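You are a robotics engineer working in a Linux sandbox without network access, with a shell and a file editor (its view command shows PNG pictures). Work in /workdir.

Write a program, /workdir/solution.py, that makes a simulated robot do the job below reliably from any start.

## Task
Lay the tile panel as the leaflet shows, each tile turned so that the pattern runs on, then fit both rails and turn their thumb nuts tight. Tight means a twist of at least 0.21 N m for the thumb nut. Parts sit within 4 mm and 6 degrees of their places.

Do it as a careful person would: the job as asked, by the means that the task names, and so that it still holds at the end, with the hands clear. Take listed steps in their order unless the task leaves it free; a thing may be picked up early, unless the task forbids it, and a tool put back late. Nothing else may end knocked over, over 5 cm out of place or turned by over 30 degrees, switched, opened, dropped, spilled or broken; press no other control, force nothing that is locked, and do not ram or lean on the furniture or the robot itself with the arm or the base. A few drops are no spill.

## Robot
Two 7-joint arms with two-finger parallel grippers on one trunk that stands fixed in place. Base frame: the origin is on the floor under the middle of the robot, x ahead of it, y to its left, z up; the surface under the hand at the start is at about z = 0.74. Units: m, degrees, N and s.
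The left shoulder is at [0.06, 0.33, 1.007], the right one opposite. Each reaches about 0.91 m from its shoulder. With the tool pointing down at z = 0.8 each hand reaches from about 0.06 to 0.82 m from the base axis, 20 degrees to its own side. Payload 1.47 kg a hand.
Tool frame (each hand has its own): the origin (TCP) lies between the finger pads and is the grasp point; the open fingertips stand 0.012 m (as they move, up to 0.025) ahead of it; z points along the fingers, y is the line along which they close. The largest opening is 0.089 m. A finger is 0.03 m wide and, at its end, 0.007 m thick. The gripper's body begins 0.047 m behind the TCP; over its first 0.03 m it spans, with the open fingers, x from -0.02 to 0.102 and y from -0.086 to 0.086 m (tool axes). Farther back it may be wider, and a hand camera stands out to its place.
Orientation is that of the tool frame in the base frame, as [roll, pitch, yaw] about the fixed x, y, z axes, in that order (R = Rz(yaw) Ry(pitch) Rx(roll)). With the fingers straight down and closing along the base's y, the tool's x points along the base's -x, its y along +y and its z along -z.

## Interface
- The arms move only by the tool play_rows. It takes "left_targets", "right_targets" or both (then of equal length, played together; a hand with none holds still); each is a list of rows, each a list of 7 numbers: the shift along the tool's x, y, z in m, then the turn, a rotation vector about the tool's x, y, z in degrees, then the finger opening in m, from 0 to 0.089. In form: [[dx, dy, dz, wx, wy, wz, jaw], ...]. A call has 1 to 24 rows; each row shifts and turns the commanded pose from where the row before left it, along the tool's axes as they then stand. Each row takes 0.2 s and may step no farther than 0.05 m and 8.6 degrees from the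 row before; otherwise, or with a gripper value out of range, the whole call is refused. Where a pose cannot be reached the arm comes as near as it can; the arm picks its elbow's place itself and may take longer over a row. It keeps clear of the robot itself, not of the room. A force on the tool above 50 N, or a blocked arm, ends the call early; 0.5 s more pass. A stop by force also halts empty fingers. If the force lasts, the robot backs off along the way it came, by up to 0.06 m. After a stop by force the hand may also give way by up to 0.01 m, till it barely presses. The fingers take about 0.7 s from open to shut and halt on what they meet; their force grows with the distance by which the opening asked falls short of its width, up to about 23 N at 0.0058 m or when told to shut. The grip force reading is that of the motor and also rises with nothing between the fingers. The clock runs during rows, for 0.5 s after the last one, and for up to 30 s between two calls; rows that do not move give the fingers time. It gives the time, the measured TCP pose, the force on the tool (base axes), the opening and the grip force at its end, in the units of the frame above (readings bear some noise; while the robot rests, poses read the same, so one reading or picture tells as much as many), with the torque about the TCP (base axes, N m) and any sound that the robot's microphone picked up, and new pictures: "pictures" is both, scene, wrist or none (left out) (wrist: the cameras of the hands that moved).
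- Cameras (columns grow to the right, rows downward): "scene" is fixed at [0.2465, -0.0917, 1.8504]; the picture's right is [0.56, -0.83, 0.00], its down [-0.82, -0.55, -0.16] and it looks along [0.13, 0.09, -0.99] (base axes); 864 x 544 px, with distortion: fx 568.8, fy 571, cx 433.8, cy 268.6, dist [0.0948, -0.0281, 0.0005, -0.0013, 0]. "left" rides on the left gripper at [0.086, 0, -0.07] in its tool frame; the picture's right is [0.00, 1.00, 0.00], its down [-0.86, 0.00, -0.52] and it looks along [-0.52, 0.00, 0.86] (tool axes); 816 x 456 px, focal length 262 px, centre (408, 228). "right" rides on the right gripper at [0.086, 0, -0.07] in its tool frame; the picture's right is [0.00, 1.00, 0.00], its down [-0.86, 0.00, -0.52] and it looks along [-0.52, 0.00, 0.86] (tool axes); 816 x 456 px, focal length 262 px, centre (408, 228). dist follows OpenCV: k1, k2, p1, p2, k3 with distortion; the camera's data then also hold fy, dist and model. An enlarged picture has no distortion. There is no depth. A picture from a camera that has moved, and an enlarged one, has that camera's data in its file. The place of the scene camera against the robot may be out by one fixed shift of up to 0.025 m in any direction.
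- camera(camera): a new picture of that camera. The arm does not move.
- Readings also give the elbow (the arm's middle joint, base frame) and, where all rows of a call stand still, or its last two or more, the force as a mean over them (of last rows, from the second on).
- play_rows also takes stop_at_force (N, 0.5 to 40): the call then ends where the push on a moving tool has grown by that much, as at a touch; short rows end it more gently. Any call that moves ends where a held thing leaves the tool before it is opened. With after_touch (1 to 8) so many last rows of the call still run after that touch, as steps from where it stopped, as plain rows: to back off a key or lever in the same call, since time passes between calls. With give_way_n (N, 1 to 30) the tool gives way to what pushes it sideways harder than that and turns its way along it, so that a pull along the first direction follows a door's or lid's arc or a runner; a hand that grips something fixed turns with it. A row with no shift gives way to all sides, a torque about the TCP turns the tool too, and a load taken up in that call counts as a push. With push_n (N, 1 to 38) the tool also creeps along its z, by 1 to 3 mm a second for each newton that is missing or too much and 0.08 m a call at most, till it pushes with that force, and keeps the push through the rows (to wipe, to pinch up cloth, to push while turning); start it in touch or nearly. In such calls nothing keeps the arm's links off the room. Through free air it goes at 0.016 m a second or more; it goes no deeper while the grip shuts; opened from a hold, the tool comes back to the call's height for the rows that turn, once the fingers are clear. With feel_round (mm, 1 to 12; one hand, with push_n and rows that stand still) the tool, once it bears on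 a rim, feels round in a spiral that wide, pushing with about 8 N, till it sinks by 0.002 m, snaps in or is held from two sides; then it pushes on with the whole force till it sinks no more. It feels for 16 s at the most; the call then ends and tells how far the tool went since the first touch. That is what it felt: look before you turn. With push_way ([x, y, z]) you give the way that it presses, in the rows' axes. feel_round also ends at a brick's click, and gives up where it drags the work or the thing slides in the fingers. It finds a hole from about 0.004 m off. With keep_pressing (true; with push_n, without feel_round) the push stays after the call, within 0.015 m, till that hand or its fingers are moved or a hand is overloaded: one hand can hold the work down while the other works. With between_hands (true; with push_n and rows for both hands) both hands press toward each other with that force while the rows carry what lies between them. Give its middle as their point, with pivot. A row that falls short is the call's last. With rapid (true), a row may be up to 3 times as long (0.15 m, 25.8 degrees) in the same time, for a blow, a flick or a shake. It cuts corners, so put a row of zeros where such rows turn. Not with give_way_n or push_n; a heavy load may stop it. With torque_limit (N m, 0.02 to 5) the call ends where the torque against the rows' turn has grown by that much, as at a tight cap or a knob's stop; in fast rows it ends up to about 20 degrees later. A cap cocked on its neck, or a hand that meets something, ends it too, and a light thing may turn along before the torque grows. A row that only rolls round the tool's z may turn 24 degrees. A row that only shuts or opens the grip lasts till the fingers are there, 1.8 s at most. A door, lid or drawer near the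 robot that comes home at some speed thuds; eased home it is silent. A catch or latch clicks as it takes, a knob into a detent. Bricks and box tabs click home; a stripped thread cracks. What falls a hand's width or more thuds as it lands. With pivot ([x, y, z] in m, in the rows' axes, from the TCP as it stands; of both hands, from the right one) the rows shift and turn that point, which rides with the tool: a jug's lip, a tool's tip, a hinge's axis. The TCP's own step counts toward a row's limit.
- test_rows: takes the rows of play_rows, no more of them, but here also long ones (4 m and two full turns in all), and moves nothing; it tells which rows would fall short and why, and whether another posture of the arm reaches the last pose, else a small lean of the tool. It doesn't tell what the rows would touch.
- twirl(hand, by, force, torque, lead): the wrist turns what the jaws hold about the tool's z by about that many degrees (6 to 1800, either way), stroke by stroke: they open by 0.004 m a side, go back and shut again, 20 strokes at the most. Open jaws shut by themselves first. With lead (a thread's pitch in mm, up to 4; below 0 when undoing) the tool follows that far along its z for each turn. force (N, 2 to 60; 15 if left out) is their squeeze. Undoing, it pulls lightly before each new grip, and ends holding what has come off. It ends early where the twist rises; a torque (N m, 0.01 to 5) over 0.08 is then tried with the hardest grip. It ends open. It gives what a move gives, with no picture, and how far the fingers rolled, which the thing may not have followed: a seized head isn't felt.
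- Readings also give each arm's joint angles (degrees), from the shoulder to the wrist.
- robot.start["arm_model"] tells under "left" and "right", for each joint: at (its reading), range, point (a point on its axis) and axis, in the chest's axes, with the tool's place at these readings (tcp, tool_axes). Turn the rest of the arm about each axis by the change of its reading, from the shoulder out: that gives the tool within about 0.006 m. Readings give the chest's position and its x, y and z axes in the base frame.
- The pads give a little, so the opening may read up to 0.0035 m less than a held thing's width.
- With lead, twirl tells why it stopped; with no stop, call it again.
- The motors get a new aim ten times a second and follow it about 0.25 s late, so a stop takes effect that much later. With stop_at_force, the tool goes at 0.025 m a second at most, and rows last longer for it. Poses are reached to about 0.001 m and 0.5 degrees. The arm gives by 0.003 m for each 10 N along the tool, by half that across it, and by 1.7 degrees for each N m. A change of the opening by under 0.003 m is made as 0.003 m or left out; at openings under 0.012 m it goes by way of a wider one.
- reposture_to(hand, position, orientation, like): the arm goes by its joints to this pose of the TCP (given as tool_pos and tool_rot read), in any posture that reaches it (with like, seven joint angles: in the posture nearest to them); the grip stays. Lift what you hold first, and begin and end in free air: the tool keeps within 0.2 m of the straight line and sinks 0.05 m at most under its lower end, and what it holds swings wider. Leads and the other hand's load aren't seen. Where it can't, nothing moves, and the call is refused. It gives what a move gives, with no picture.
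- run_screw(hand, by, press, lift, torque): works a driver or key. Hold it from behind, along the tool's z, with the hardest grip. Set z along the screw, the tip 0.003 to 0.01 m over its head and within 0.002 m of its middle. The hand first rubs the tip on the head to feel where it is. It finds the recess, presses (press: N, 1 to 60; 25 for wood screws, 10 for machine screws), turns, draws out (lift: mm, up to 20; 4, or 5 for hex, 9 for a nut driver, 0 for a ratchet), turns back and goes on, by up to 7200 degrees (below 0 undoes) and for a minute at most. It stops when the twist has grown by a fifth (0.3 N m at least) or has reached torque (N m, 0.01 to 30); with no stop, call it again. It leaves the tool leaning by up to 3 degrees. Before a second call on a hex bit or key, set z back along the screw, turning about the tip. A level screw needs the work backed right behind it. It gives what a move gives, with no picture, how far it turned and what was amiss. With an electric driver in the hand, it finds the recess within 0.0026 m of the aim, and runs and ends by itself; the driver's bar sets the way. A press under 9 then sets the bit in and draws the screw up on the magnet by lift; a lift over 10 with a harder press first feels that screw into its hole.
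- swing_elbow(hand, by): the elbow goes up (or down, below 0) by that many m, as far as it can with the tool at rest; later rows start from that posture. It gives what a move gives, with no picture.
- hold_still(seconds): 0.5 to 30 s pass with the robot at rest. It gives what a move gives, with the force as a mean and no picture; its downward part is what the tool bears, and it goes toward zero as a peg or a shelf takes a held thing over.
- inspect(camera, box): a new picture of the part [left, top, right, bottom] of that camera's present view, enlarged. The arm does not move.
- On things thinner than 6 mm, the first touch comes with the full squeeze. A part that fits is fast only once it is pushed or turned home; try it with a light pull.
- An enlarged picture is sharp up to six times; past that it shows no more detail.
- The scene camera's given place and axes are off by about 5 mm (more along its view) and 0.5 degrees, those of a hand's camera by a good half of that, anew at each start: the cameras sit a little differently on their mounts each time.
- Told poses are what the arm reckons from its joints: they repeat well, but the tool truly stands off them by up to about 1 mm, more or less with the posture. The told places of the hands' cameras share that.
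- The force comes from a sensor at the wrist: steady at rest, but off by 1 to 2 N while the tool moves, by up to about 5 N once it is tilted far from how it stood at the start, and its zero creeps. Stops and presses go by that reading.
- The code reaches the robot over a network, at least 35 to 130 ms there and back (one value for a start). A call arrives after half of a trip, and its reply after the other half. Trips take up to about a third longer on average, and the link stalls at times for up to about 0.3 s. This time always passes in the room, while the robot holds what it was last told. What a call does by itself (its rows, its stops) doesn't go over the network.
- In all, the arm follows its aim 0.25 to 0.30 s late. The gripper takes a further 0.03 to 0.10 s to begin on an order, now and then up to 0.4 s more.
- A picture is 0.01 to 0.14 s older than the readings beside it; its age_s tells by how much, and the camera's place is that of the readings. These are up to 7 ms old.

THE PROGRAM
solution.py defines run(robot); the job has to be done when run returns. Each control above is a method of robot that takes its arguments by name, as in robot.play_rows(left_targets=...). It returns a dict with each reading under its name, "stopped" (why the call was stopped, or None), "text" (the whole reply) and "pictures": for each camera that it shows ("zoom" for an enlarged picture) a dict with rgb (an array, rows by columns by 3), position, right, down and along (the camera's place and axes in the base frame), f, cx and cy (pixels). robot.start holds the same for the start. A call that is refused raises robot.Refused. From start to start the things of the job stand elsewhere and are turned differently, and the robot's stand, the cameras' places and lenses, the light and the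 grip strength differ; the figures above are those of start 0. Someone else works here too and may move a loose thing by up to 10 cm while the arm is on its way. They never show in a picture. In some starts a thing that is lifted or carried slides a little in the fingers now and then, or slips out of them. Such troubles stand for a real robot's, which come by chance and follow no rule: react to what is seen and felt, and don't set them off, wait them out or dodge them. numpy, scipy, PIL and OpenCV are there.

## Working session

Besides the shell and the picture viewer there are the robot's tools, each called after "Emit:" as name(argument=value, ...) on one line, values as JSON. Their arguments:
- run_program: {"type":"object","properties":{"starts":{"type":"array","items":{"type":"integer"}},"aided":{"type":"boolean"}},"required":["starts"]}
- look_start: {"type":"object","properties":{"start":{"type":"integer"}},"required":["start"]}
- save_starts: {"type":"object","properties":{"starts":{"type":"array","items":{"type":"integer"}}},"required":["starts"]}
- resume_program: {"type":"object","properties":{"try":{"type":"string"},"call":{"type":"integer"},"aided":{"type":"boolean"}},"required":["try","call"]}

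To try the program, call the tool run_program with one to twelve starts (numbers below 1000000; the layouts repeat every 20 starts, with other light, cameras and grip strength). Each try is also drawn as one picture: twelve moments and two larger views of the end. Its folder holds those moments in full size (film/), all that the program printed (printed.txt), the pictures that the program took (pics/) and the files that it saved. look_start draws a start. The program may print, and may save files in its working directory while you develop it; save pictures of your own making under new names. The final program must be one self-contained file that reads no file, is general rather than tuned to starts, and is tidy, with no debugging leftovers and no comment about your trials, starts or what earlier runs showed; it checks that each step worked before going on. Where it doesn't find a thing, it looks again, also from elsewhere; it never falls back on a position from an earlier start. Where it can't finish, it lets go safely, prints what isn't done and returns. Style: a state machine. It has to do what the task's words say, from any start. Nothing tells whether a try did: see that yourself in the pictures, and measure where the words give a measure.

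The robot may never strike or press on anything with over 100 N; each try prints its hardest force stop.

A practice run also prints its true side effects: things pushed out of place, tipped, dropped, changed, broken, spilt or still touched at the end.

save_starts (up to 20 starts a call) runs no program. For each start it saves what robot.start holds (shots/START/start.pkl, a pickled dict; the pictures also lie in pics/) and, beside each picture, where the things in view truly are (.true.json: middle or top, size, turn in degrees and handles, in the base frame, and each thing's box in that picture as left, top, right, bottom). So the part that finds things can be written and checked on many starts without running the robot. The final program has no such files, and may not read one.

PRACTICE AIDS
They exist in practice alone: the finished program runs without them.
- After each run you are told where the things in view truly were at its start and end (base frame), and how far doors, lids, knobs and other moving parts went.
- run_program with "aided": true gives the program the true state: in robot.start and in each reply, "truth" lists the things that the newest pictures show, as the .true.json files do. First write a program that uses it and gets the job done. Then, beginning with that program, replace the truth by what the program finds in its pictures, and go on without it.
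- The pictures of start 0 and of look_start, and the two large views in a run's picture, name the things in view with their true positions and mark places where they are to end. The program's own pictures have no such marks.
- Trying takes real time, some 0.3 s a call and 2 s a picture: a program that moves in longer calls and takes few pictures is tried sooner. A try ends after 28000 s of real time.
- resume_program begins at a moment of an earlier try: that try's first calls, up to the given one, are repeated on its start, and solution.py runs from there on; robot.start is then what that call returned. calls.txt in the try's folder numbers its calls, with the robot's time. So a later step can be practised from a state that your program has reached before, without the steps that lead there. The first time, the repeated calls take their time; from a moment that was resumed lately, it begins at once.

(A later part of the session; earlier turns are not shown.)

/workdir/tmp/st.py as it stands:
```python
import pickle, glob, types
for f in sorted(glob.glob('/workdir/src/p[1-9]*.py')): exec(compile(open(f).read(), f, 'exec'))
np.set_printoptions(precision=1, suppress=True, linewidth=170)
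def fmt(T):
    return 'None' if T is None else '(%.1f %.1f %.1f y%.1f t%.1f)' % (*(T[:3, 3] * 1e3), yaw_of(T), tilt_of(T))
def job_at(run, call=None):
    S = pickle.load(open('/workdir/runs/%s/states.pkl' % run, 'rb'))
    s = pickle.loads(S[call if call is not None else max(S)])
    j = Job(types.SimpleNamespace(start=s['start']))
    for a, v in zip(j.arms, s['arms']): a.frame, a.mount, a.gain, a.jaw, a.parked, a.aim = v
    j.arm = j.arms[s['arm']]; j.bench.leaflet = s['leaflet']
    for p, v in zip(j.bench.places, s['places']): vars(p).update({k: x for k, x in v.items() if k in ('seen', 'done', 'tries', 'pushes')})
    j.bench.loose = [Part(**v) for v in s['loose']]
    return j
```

View /workdir/tmp/a.png

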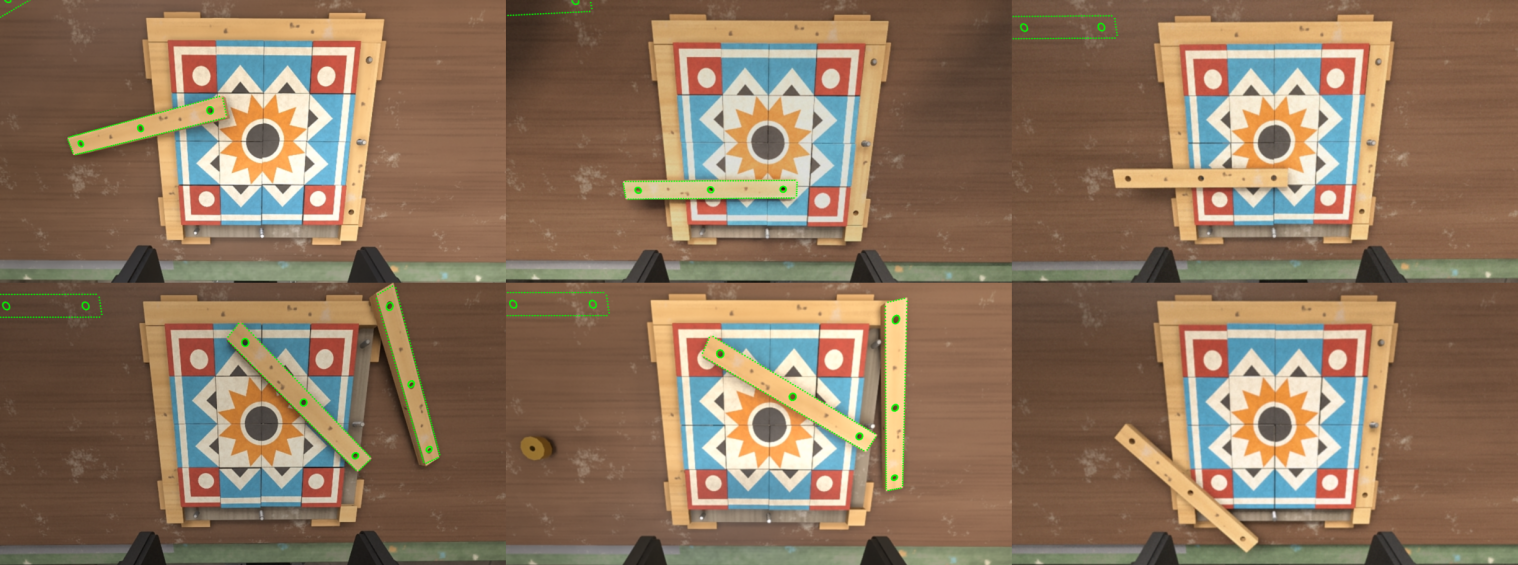

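```bash
cd /workdir && wc -l src/*.py && cat tmp/c10.py && cat tmp/h.py && cat tmp/stress.py && cat build.sh
```

```text
   167 src/dev.py
   118 src/p1_geom.py
   266 src/p2_fit.py
   165 src/p3_tile.py
    51 src/p4_frame.py
   211 src/p5_parts.py
   220 src/p6_arm.py
   132 src/p7_room.py
   298 src/p8_plan.py
   543 src/p9_job.py
  2171 total
exec(open('tmp/h.py').read())
ims=[]
for run,t in (('021_start40',None),('021_start42',None),('021_start44',None),('021_start45',None),('021_start46',None),('021_start47',None)):
    M,get=run_pics(run); m=M[-1]; p=get(m['n']); F=m['frame']; j=job_at(run)
    arm=j.arms[m['side']=='right']; j.bench.loose=[q for q in j.bench.loose if q.kind!='rail' or apart(q.pose,F)>0.2]
    j.bench.see_all(arm,p)
    R=[q for q in j.bench.loose if q.kind=='rail']
    print(run,[(q.kind,fmt(inv(F)@q.pose)) for q in j.bench.in_the_way(arm)], len(R))
    ims.append(draw(p,[(q.pose,RAIL_EDGES,(0,255,0)) for q in R]))
mosaic(ims,'tmp/a.png',3,0.62)
exec(open('/workdir/tmp/st.py').read())
import sys, time
src=open('/workdir/tmp/lib.py').read(); exec(src[src.index('def draw'):])
DROP = dict(tile=0.25, rail=0.7, nut=0.7); UNDO = 0.2; MAXSET = 45
#!/bin/sh
cd /workdir
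if [ "$1" = final ]; then cat src/p[1-9]*.py > solution.py; else cat src/p[1-9]*.py src/dev.py > solution.py; fi
python -c "exec(open('/workdir/solution.py').read().replace(\"open('log.txt', 'w')\",\"open('/dev/null','w')\"))" && wc -l solution.py
```

```bash
cd /workdir && cat src/p1_geom.py src/p2_fit.py src/p5_parts.py
```

```text
"""Lays the tile panel row by row, fits both rails and turns both thumb nuts tight.

Lengths are in metres and angles in degrees unless a name says otherwise.  A pose is a
4 x 4 matrix.  The panel's frame has its origin on the plate, in the middle of the tile
field, x toward the far fixed rail and y toward the left one.  Every loose part has its
origin in the middle of its top face, with z out of that face.
"""
import copy
import itertools
from dataclasses import dataclass

import cv2
import numpy as np
from scipy.spatial.transform import Rotation

MM = 0.001
TABLE_Z = 0.74
BOARD_H, PLATE_H = 12 * MM, 12 * MM
BOARD_HALF = (0.165, 0.42)
FIELD = 101.5 * MM                    # half the width of the tile field
BAR_W, BAR_H = 22 * MM, 10 * MM       # the fixed rails and the corner block
PLATE = FIELD + BAR_W
POST_LINE, PIN_AT = 112.7 * MM, 85 * MM
STUD_H, PIN_H = 22 * MM, 13 * MM
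TILE, TILE_H = 50 * MM, 16 * MM
RAIL_L, RAIL_W, RAIL_H, RAIL_BORE = 202 * MM, 21 * MM, 10 * MM, 3.5 * MM
NUT_R, NUT_DISC, NUT_H, NUT_BOSS, NUT_BORE = 14 * MM, 11 * MM, 19 * MM, 8 * MM, 3.2 * MM
NUT_FLATS = 27 * MM
NUT_LEAD = 1 * MM
NUT_AIM, NUT_TIGHT = 0.3, 0.26        # N m: what a nut is turned to, and has to stand afterward
LEAFLET_HALF = (0.21, 0.21)           # half its width, and its height; it leans by 45 degrees
JAW_OPEN = 0.089
FINGER = 13.3 * MM                    # a finger's thickness behind its thin end
COLOURS = ("red", "blue", "orange")


# ---------------------------------------------------------------- geometry

def rotv(v):
    return cv2.Rodrigues(np.asarray(v, float).reshape(3, 1))[0]


def logr(R):
    return Rotation.from_matrix(R).as_rotvec()


def rz(deg):
    return rotv([0, 0, np.radians(deg)])


def ry(deg):
    return rotv([0, np.radians(deg), 0])


def pose(p=(0, 0, 0), R=None):
    T = np.eye(4)
    T[:3, 3] = p
    if R is not None:
        T[:3, :3] = R
    return T


def inv(T):
    return pose(-T[:3, :3].T @ T[:3, 3], T[:3, :3].T)


def apply(T, P):
    return np.asarray(P, float) @ T[:3, :3].T + T[:3, 3]


def shifted(T, d):
    return pose(T[:3, 3] + d, T[:3, :3])


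def nudged(T, x):
    """T moved by x[:3] and turned by x[3:6] (radians), both along its own axes."""
    return T @ pose(x[:3], rotv(x[3:6]))


def yaw_of(T):
    return np.degrees(np.arctan2(T[1, 0] - T[0, 1], T[0, 0] + T[1, 1]))


def tilt_of(T):
    return np.degrees(np.arccos(np.clip(T[2, 2], -1, 1)))


def turn_between(A, B):
    return np.degrees(np.linalg.norm(logr(A[:3, :3].T @ B[:3, :3])))


def apart(A, B):
    return np.linalg.norm(A[:2, 3] - B[:2, 3])


def unit(v):
    return v / np.maximum(np.linalg.norm(v, axis=-1, keepdims=True), 1e-12)


def wrap(deg, period=360):
    return (deg + period / 2) % period - period / 2


def ramp(x, zero, one):
    return np.clip((x - zero) / (one - zero), 0, 1)


def grid(*axes):
    return np.stack(np.meshgrid(*axes, indexing="ij"), -1).reshape(-1, len(axes))


UP = np.array([0.0, 0.0, 1.0])
FLIP = np.diag([1.0, -1.0, -1.0])     # a tool that points down, its camera toward +x


def hand_axes(heading, lean=0.0):
    """A downward tool with its camera toward heading; lean raises the camera's side."""
    return rz(heading) @ ry(-lean) @ FLIP


# ---------------------------------------------------------------- pictures and edge fitting

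CAMERA_MOUNT = pose([0.086, 0, -0.07], ry(-31.14) @ rz(90))
LEVEL = dict(lift=0.05 * MM, lean=0.05)     # a fit that keeps a pose's height and tilt


class Picture:
    """A hand camera's picture with the pose of the tool that took it."""

    def __init__(self, shot, tool, mount, jaw, gain=1.0):
        self.f, self.centre = shot["f"], np.array([shot["cx"], shot["cy"]])
        rgb = np.asarray(shot["rgb"])
        self.rgb = cv2.GaussianBlur(rgb.astype(np.float32), (0, 0), 0.7) * gain
        self.size = np.array(rgb.shape[1::-1])
        self.tool, self.mount, self.jaw, self.gain = tool, mount, jaw, gain
        self.blurs = {}

    def recoloured(self, rgb):
        view = copy.copy(self)
        view.rgb, view.blurs = np.float32(rgb), {}
        return view

    def blanked(self, mask, things):
        """A mask without what the things cover; each is given by its corners."""
        mask = np.uint8(mask)
        for corners in things:
            if self.shows(np.vstack([corners, corners.mean(0)])).any():
                uv = np.clip(self.project(corners), -5000, 5000)
                cv2.fillConvexPoly(mask, cv2.convexHull(np.int32(uv)), 0)
        return mask

    def blurred(self, sigma):
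        if sigma not in self.blurs:
            self.blurs[sigma] = cv2.GaussianBlur(self.rgb, (0, 0), sigma)
        return self.blurs[sigma]

    @property
    def camera(self):
        return self.tool @ self.mount

    def project(self, P, camera=None):
        C = apply(inv(self.camera if camera is None else camera), P)
        return self.f * C[..., :2] / np.maximum(C[..., 2:], 1e-3) + self.centre - 0.5

    def on_plane(self, uv, z):
        ray = np.append((np.asarray(uv) + 0.5 - self.centre) / self.f, 1)
        ray, eye = self.camera[:3, :3] @ ray, self.camera[:3, 3]
        return eye + ray * (z - eye[2]) / ray[2]

    def shows(self, P, margin=3):
        """Which points lie in the picture and are not behind a finger."""
        uv = self.project(P)
        inside = np.all((uv > margin) & (uv < self.size - 1 - margin), -1)
        eye = self.mount[:3, 3]
        ray = apply(inv(self.tool), P) - eye
        for x in (0.016, 0.0, -0.016):
            share = (x - eye[0]) / np.minimum(ray[..., 0], -1e-9)
            hit = eye + ray * share[..., None]
            back = tip_reach(self.jaw) + 1.5 * MM - hit[..., 2]
            out = np.abs(hit[..., 1]) - self.jaw / 2
            wide = np.where(back < 0.018, 0.009, 0.016 + 0.6 * np.maximum(back - 0.035, 0))
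            inner = np.where(back < 0.045, -1.5 * MM, -0.03)
            inside &= ~((share < 1) & (back > 0) & (out > inner) & (out < wide))
        return inside

    def sample(self, uv, image=None):
        image = self.rgb if image is None else image
        flat = np.float32(uv).reshape(-1, uv.shape[-2], 2)
        out = cv2.remap(image, flat, None, cv2.INTER_LINEAR, borderMode=cv2.BORDER_REPLICATE)
        return out.reshape(uv.shape[:-1] + image.shape[2:])

    def scale_at(self, p):
        """Pixels for one metre at the point p."""
        return self.f / np.linalg.norm(self.camera[:3, 3] - p)


def tip_reach(jaw):
    """How far the fingertips stand ahead of the TCP at an opening."""
    return np.interp(jaw, [0, 0.015, 0.027, 0.05, 0.06, 0.07, 0.08, 0.089],
                     [0.0249, 0.0255, 0.0253, 0.0231, 0.0213, 0.0189, 0.0158, 0.0124])


def edge(a, b, tone, step):
    """Rows of (point, direction, tone) along a to b; the tone is stronger on the left."""
    a, b = (np.append(p, 0.0)[:3] for p in (a, b))
    n = max(1, int(np.linalg.norm(b - a) / step))
    t = (np.arange(n) + 1) / (n + 1)
    return np.hstack([a + t[:, None] * (b - a), np.tile(np.r_[unit(b - a), tone], (n, 1))])


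def chain(points, tone, step):
    return np.vstack([edge(a, b, tone, step) for a, b in zip(points, points[1:])])


def arc(centre, radius, tone, n, first=0, last=360):
    """Like edge, anticlockwise round a centre; the tone is stronger inside."""
    a = np.radians(first + (last - first) * (np.arange(n) + 0.5) / n)
    out = np.c_[np.cos(a), np.sin(a), 0 * a]
    return np.hstack([np.append(centre, 0.0)[:3] + radius * out, np.cross(UP, out),
                      np.tile(tone, (n, 1))])


def find_edges(pic, T, edges, reach):
    """Searches across each model edge for its step in the picture.

    Returns the model points, the picture's normals, the pixels found and their weights.
    """
    P = apply(T, edges[:, :3])
    scale = pic.scale_at(T[:3, 3])
    keep = pic.shows(P)
    edges, P = edges[keep], P[keep]
    edges[edges[:, 6:9].sum(1) < 0, 3:9] *= -1
    if len(P) == 0:
        return np.zeros((0, 3)), np.zeros((0, 2)), np.zeros((0, 2)), np.zeros(0)
    uv = pic.project(P)
    along = unit(pic.project(P + 1e-4 * edges[:, 3:6] @ T[:3, :3].T) - uv)
    left = np.c_[along[:, 1], -along[:, 0]]
    span = max(reach * scale, 2.0)
    step = max(0.5, span / 24)
    s = np.arange(-np.ceil(span / step) - 3, np.ceil(span / step) + 4) * step
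    line = uv[:, None] + s[None, :, None] * left[:, None]
    side = max(1.0, 0.4 * MM * scale) * along[:, None]
    colours = sum(pic.sample(line + k * side) for k in (-1, 0, 1)) / 3
    tone = np.einsum("nsc,nc->ns", colours, edges[:, 6:9])
    rise = tone[:, 4:] + tone[:, 3:-1] - tone[:, 1:-3] - tone[:, :-4]
    s = s[2:-2]
    k = 1 + np.argmax((rise * (1 - 0.4 * (s / s[-1]) ** 2))[:, 1:-1], 1)
    lo, peak, hi = (rise[np.arange(len(k)), k + j] for j in (-1, 0, 1))
    fine = np.clip(0.5 * (lo - hi) / np.minimum(lo - 2 * peak + hi, -1e-6), -1, 1)
    weight = np.clip(peak / max(0.6 * np.percentile(peak, 75), 6.0), 0, 1) ** 2
    return edges[:, :3], left, uv + (s[k] + fine * step)[:, None] * left, weight


def least_squares(residuals, x, slack, weight, width):
    """Robust Gauss-Newton; slack is how far each unknown is expected to stray from zero."""
    for _ in range(3):
        r = residuals(x)
        J = np.stack([(residuals(x + 1e-6 * e) - r) / 1e-6 for e in np.eye(len(x))], 1)
        w = weight / (1 + (r / width) ** 2) ** 2 / width ** 2
        H = J.T @ (J * w[:, None]) + np.diag(1 / slack ** 2)
        x = x - np.linalg.solve(H, J.T @ (w * r) + x / slack ** 2)
    return x


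def fit_pose(pics, model, T, reaches, shift=0.01, lift=0.01, lean=20.0, turn=20.0, mount=None):
    """Moves the pose T until the edges of model(eye) lie on the steps in the pictures.

    The bright side of every edge may bloom by one common width, which is fitted as well.
    With mount (slack in metres and degrees), the camera's seat on the hand is fitted too.
    Returns the pose, the share of the model's edges that agree, and the camera's seat.
    """
    slack = [shift, shift, lift, *np.radians([*np.broadcast_to(lean, 2), turn]), 0.3]
    if mount:
        slack += [mount[0]] * 3 + [np.radians(mount[1])] * 3
    x = np.zeros(len(slack))
    seat = pics[0].mount.copy()

    def seat_at(x):
        return nudged(seat, x[7:]) if mount else seat

    def residuals(x):
        at, mounted = nudged(T, x), seat_at(x)
        return np.concatenate([
            np.sum(n * (pic.project(apply(at, P), pic.tool @ (mounted if mount else pic.mount))
                        - uv), 1) + x[6] for pic, (P, n, uv, _) in zip(pics, found)])

    for reach in reaches:
        at = nudged(T, x)
        if mount:
            for pic in pics:
                pic.mount = seat_at(x)
        found = [find_edges(pic, at, model(apply(inv(at), pic.camera[:3, 3])), reach)
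                 for pic in pics]
        weight = np.concatenate([f[3] for f in found])
        if len(weight) < 12:
            return T, 0.0, seat
        scale = np.concatenate([np.full(len(f[3]), pic.scale_at(at[:3, 3]))
                                for pic, f in zip(pics, found)])
        x = least_squares(residuals, x, np.array(slack), weight,
                          np.maximum(0.45 * reach * scale, 0.7))
    near = np.abs(residuals(x)) < np.maximum(0.45 * reaches[-1] * scale, 0.7)
    return nudged(T, x), float(np.mean(near & (weight > 0.1))), seat_at(x)


class Look:
    """Points on a thing and their colours; a shaded look ignores soft shadows across it."""

    def __init__(self, points, colours, blur, shaded=False):
        self.points, self.blur = points, blur
        x, y = points[:, :2].T / np.abs(points).max()
        trends = [np.tile(channel, len(x)) for channel in np.eye(3)]
        if shaded:
            trends += [np.repeat(t, 3) for t in (x, y, x * x, x * y, y * y)]
        self.trends = np.linalg.qr(np.array(trends).T)[0]
        self.wanted = self.pattern(np.reshape(colours, (1, -1)))[0]

    def pattern(self, colours):
        tones = np.log(colours + 20.0)
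        return unit(tones - tones @ self.trends @ self.trends.T)

    def match(self, pic, poses):
        """The correlation with the picture, for each of a stack of poses."""
        sigma = max(0.5, self.blur * pic.scale_at(poses[:, :3, 3].mean(0)))
        image, out = pic.blurred(round(2 * sigma) / 2), []
        for part in np.array_split(poses, 1 + len(poses) // 2000):
            P = self.points @ part[:, :3, :3].transpose(0, 2, 1) + part[:, None, :3, 3]
            seen = pic.sample(pic.project(P), image)
            out.append(self.pattern(seen.reshape(len(part), -1)) @ self.wanted)
        return np.concatenate(out)


def variants(T, shifts, turns):
    """T under every one of the shifts and rotation vectors (degrees), along its own axes."""
    out = np.tile(np.eye(4), (len(shifts), len(turns), 1, 1))
    out[:, :, :3, 3] = np.asarray(shifts)[:, None]
    out[:, :, :3, :3] = Rotation.from_rotvec(turns, degrees=True).as_matrix()
    return T @ out.reshape(-1, 4, 4)


def climb(pic, look, T, shift, turn, free=(1, 1, 0, 0, 0, 1)):
    """Pattern search along the free axes for the pose near T that matches a look best."""
    steps = np.diag(free)[np.flatnonzero(free)] * np.repeat([shift, np.radians(turn)], 3)
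    steps = np.vstack([np.zeros(6), steps, -steps])
    for size in (1, 0.5):
        for _ in range(12):
            tries = np.array([nudged(T, size * step) for step in steps])
            scores = look.match(pic, tries)
            T = tries[np.argmax(scores)]
            if np.argmax(scores) == 0:
                break
    return T, scores.max()


def search(pic, look, mask, z, step, turns, least, most=24):
    """Yields poses on the plane z, on the mask's pixels, that resemble a look: best first."""
    points = grid(*[np.arange(-0.4, 0.4, step)] * 2, [0]) + [*pic.camera[:2, 3], z]
    points = points[pic.shows(points)]
    if len(points):
        points = points[pic.sample(pic.project(points)[:, None], np.uint8(mask))[:, 0] > 0]
    if len(points) == 0:
        return
    tries = variants(pose(), points[::1 + len(points) * len(turns) // 90000], turns)
    scores = look.match(pic, tries)
    for _ in range(most):
        if scores.max() < least:
            return
        T = tries[np.argmax(scores)]
        scores[np.linalg.norm(tries[:, :3, 3] - T[:3, 3], axis=1) < 0.02] = 0
        yield T


def support(frame, p):
    """The height of the plate, the board or the table, whichever lies under the point p."""
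    local = np.abs(apply(inv(frame), p)[:2])
    return frame[2, 3] - PLATE_H * (local.max() > PLATE) - BOARD_H * np.any(local > BOARD_HALF)


def resting(pic, T, frame, height):
    """T moved along the line of sight till a part of that height lies flat on its support."""
    for z in frame[2, 3] - np.array([0, PLATE_H, PLATE_H + BOARD_H]):
        p = pic.on_plane(pic.project(T[:3, 3]), z + height)
        if abs(support(frame, p) - z) < MM:
            return pose(p, rz(yaw_of(T)))
    return None


# ---------------------------------------------------------------- rails and the leaflet

def rail_edges():
    x, y, step = RAIL_L / 2, RAIL_W / 2, 3 * MM
    return np.vstack([chain([(x, -y), (x, y), (-x, y), (-x, -y), (x, -y)], WOOD_TONE, step)]
                     + [arc((k * PIN_AT, 0), RAIL_BORE, -WOOD_TONE, 20) for k in (-1, 0, 1)])


def rail_look():
    along = np.linspace(-0.095, 0.095, 14)
    wood = grid(along, [-6 * MM, 6 * MM], [0])
    beside = np.vstack([grid(along, [-0.018, 0.018], [0]),
                        grid([-0.108, 0.108], [-6 * MM, 0, 6 * MM], [0])])
    colours = [PAINT["wood"]] * len(wood) + [PAINT["board"]] * len(beside)
    return Look(np.vstack([wood, beside]), colours, 2.5 * MM)


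RAIL_EDGES, RAIL_LOOK = rail_edges(), rail_look()


def wood_view(pic):
    """A picture in which top faces of pale wood stand out, whatever they lie on."""
    r, g, b = np.moveaxis(pic.rgb + 4, -1, 0)
    wood = (ramp(b / g, 0.52, 0.6) * ramp(b / g, 0.78, 0.73)
            * ramp(r / g, 0.98, 1.03) * ramp(r / g, 1.38, 1.31) * ramp(g, 45, 70))
    window = 1 + int(0.012 * pic.f / (pic.camera[2, 3] - TABLE_Z))
    brightest = cv2.dilate(g * wood, np.ones((window, window), np.uint8))
    wood *= np.minimum(g / (brightest + 1), 1) ** 2
    return pic.recoloured(PAINT["board"]
                          + wood[..., None] * np.subtract(PAINT["wood"], PAINT["board"]))


def fit_rail(views, T, reaches=(6, 4, 2.5, 1.5, 1), **slack):
    """A rail's pose from the first of the views that shows its outline and holes, or None."""
    for view in views:
        U, agree, _ = fit_pose([view], lambda eye: RAIL_EDGES, T, np.array(reaches) * MM, **slack)
        holes = apply(U, grid([-PIN_AT, 0, PIN_AT], [0], [0]))
        holes = holes[view.shows(holes)][:, None]
        if agree < 0.65 or len(holes) < 2:
            continue
        inner, outer = (
            view.sample(view.project(holes + arc((0, 0), r, UP, 12)[:, :3] @ U[:3, :3].T))
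            [..., :2].mean((1, 2)) for r in (RAIL_BORE - MM, RAIL_BORE + 2.5 * MM))
        if np.all(inner < 0.88 * outer):
            return U
    return None


def find_rails(pic, frame, guesses, others):
    """The rails that a picture shows; others are the corners of wood that is no loose rail."""
    view, found, z = wood_view(pic), [], frame[2, 3] - PLATE_H + RAIL_H
    mask = pic.blanked(view.blurred(1.5)[..., 1] > 140, others)
    turns = grid([0], [0], np.arange(0, 180, 5))
    for T in itertools.chain(guesses, search(view, RAIL_LOOK, mask, z, 6 * MM, turns, 0.5)):
        middle = pic.on_plane(pic.project(T[:3, 3]), z)
        if any(np.all(np.abs(apply(inv(U), pic.on_plane(pic.project(middle), U[2, 3])))[:2]
                      < (0.15, 0.015)) for U in found):
            continue
        T = climb(view, RAIL_LOOK, T, 4 * MM, 2, (1, 1, 1, 0, 0, 1))[0]
        T = fit_rail([pic, view], T, lean=(0.5, 8.0))
        if T is None or abs(T[2, 3] - z) > 0.05:
            continue
        level = resting(pic, T, frame, RAIL_H)
        if level is not None and tilt_of(T) < 3.5 and abs(level[2, 3] - T[2, 3]) < 6 * MM:
            level = fit_rail([pic, view], level, (1.5, 1), **LEVEL)
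            T = T if level is None else level
        found.append(T)
    return found


def leaflet_look():
    """Points on the leaning card, from the middle of its foot, and points just outside it."""
    w, h = LEAFLET_HALF
    card = np.vstack([grid([0.012], np.linspace(-w + 0.012, w - 0.012, 14)),
                      grid(np.linspace(0.02, h, 8), [-w + 0.008, w - 0.008])])
    beside = np.vstack([grid([-0.012], np.linspace(-w, w, 14)),
                        grid(np.linspace(0.02, h, 8), [-w - 0.016, w + 0.016])])
    points = np.vstack([card, beside])
    colours = [PAINT["white"]] * len(card) + [PAINT["dark"]] * len(beside)
    return Look(np.c_[points, np.maximum(points[:, 0], 0)], colours, 6 * MM)


LEAFLET_LOOK = leaflet_look()


def find_leaflet(pic, frame):
    foot = frame[:3, 3] - (BOARD_H + PLATE_H) * UP
    tries = variants(pose(foot), grid(np.arange(0.15, 0.45, 0.012), np.arange(-0.36, 0.36, 0.012),
                                      [0]), grid([0], [0], np.arange(-48, 49, 4)))
    T = tries[np.argmax(LEAFLET_LOOK.match(pic, tries))]
    T, match = climb(pic, LEAFLET_LOOK, T, 6 * MM, 2)
    return T if match > 0.6 else None


# ---------------------------------------------------------------- thumb nuts

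NUT_MIDDLE = np.array([0, 0, -0.4 * NUT_H])
NUT_BODIES = ((NUT_R - 0.2 * MM, 0.0, -NUT_DISC), (NUT_BOSS, -NUT_DISC, -NUT_H))


def brass_view(pic):
    """A picture whose channels are likeness to brass and brightness."""
    r, g, b = np.moveaxis(pic.rgb + 3, -1, 0)
    glare = ramp(g, 190, 240) * ramp(r / g, 1.22, 1.12)
    clipped = ramp((pic.rgb / pic.gain)[..., 0], 243, 252)
    brass = (ramp(b / g - 0.2 * glare, 0.68, 0.48) * ramp(r / g, 0.85, 0.97)
             * ramp(r / g + 0.13 * clipped, 1.47, 1.37))
    return pic.recoloured(np.dstack([100 * brass, 40 * np.log(g), 0 * g]))


def nut_edges(eye):
    """The nut's outline as seen from eye, and the mouth of its bore."""
    parts, bearing = [], np.degrees(np.arctan2(eye[1], eye[0]))
    for (radius, top, bottom), other in zip(NUT_BODIES, NUT_BODIES[::-1]):
        half = np.degrees(np.arccos(min(1, radius / max(np.hypot(*eye[:2]), 1e-6))))
        own = []
        for z, out in ((top, 1), (bottom, -1)):
            faces = (eye[2] - z) * out > 0
            first, last = (half, 360 - half) if faces else (-half, half)
            rim = arc((0, 0, z), radius, (1, 0, 0), int((last - first) * radius / 0.09) + 1,
                      bearing + first, bearing + last)
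            rim[:, 3:6] *= np.sign(eye[2] - z)
            own.append(rim)
        for side in (-1, 1) if half > 0 else ():
            x, y = radius * rz(bearing + side * half)[:2, 0]
            own.append(edge(*[(x, y, bottom), (x, y, top)][::side], (1, 0, 0), 1.5 * MM))
        own = np.vstack(own)
        sight = own[:, None, :3] + (np.arange(-30, 31)[:, None] * MM
                                    * unit(own[:, None, :3] - eye))
        parts.append(own[~np.any((np.hypot(sight[..., 0], sight[..., 1]) < other[0] + 0.5 * MM)
                                 & (sight[..., 2] < other[1]) & (sight[..., 2] > other[2]), 1)])
    for z, out in ((0, 1), (-NUT_H, -1)):
        if unit(eye - z * UP)[2] * out > 0.3:
            parts.append(arc((0, 0, z), NUT_BORE, (0, -out, 0), 20))
    return np.vstack(parts)


def nut_candidates(pic, z, others):
    """Places on the plane z of brass patches of a nut's size; others are known things' corners."""
    mask = pic.blanked(brass_view(pic).rgb[..., 0] > 55, others)
    for step in (cv2.MORPH_OPEN, cv2.MORPH_CLOSE):
        mask = cv2.morphologyEx(mask, step, np.ones((4, 4), np.uint8))
    for outline in cv2.findContours(mask, cv2.RETR_EXTERNAL, cv2.CHAIN_APPROX_SIMPLE)[0]:
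        middle, sides, _ = cv2.minAreaRect(outline)
        p = pic.on_plane(middle, z)
        corners = np.float32([pic.on_plane(uv, z)[:2] for uv in cv2.convexHull(outline)[:, 0]])
        whole = outline.min() > 1 and np.all(outline.max((0, 1)) < pic.size - 2)
        if (whole and 2.5e-4 < cv2.contourArea(corners) < 1.4e-3 and min(sides) > 0.5 * max(sides)
                and np.linalg.norm(p[:2] - pic.camera[:2, 3]) < 0.45):
            yield p


def nut_outline(view, near):
    """The brass patch nearest to a point, as a mask at a quarter of the picture's size."""
    small = cv2.resize(view.rgb[..., 0], None, fx=0.25, fy=0.25, interpolation=cv2.INTER_AREA)
    contours, _ = cv2.findContours(cv2.morphologyEx(np.uint8(small > 50), cv2.MORPH_OPEN,
                                                    np.ones((3, 3), np.uint8)),
                                   cv2.RETR_EXTERNAL, cv2.CHAIN_APPROX_NONE)
    disc = np.pi * (NUT_R * view.scale_at(near) / 4) ** 2
    contours = [c for c in contours if 0.35 * disc < cv2.contourArea(c) < 1.8 * disc]
    if not contours:
        return None
    best = min(contours, key=lambda c: np.linalg.norm(4 * c.mean((0, 1)) - view.project(near)))
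    return cv2.drawContours(np.zeros(small.shape, np.uint8), [best], 0, 1, -1)


def nut_overlap(views, masks, T):
    """How well a nut at T covers the brass patches, from 0 to 1."""
    shares = []
    for view, mask in zip(views, masks):
        drawn = np.zeros_like(mask)
        for rims in NUT_RIMS:
            uv = np.int32(16 * (view.project(apply(T, rims)) - 1.5) / 4)
            cv2.fillConvexPoly(drawn, cv2.convexHull(uv), 1, shift=4)
        shares.append(cv2.countNonZero(drawn & mask) / max(1, cv2.countNonZero(drawn | mask)))
    return np.mean(shares)


NUT_RIMS = [np.vstack([arc((0, 0, z), radius, UP, 16)[:, :3] for z in ends])
            for radius, *ends in NUT_BODIES]


def fit_nut(views, T, reaches=(3, 2, 1.5, 1.4), **slack):
    T, agree, _ = fit_pose(views, nut_edges, T, np.array(reaches) * MM, turn=0.01, **slack)
    return T, agree


def find_nut(pics, near):
    """The pose of the nut near a point, however it lies, from views of different sides."""
    views = [brass_view(pic) for pic in pics]
    masks = [nut_outline(view, near) for view in views]
    if any(mask is None for mask in masks):
        return None
    across, sums = np.zeros((3, 3)), np.zeros(3)
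    for view, mask in zip(views, masks):
        eye = view.camera[:3, 3]
        ray = unit(view.on_plane(4 * np.argwhere(mask).mean(0)[::-1] + 1.5, 0) - eye)
        across += np.eye(3) - np.outer(ray, ray)
        sums += eye - ray * (ray @ eye)
    middle = np.linalg.solve(across, sums)
    results = []
    for tilt in (0, 30, 55, 90, 125, 180):
        tries = [pose(middle, rz(bearing) @ ry(tilt)) @ pose(-NUT_MIDDLE)
                 for bearing in np.arange(0, 360 if tilt % 180 else 1, 15)]
        T = max(tries, key=lambda T: nut_overlap(views, masks, T))
        T, agree = fit_nut(views, T, lean=15.0)
        results.append((agree + 2 * nut_overlap(views, masks, T), agree, T))
    score, agree, T = max(results, key=lambda result: result[0])
    return T if agree > 0.6 and score > 2.3 else None
```

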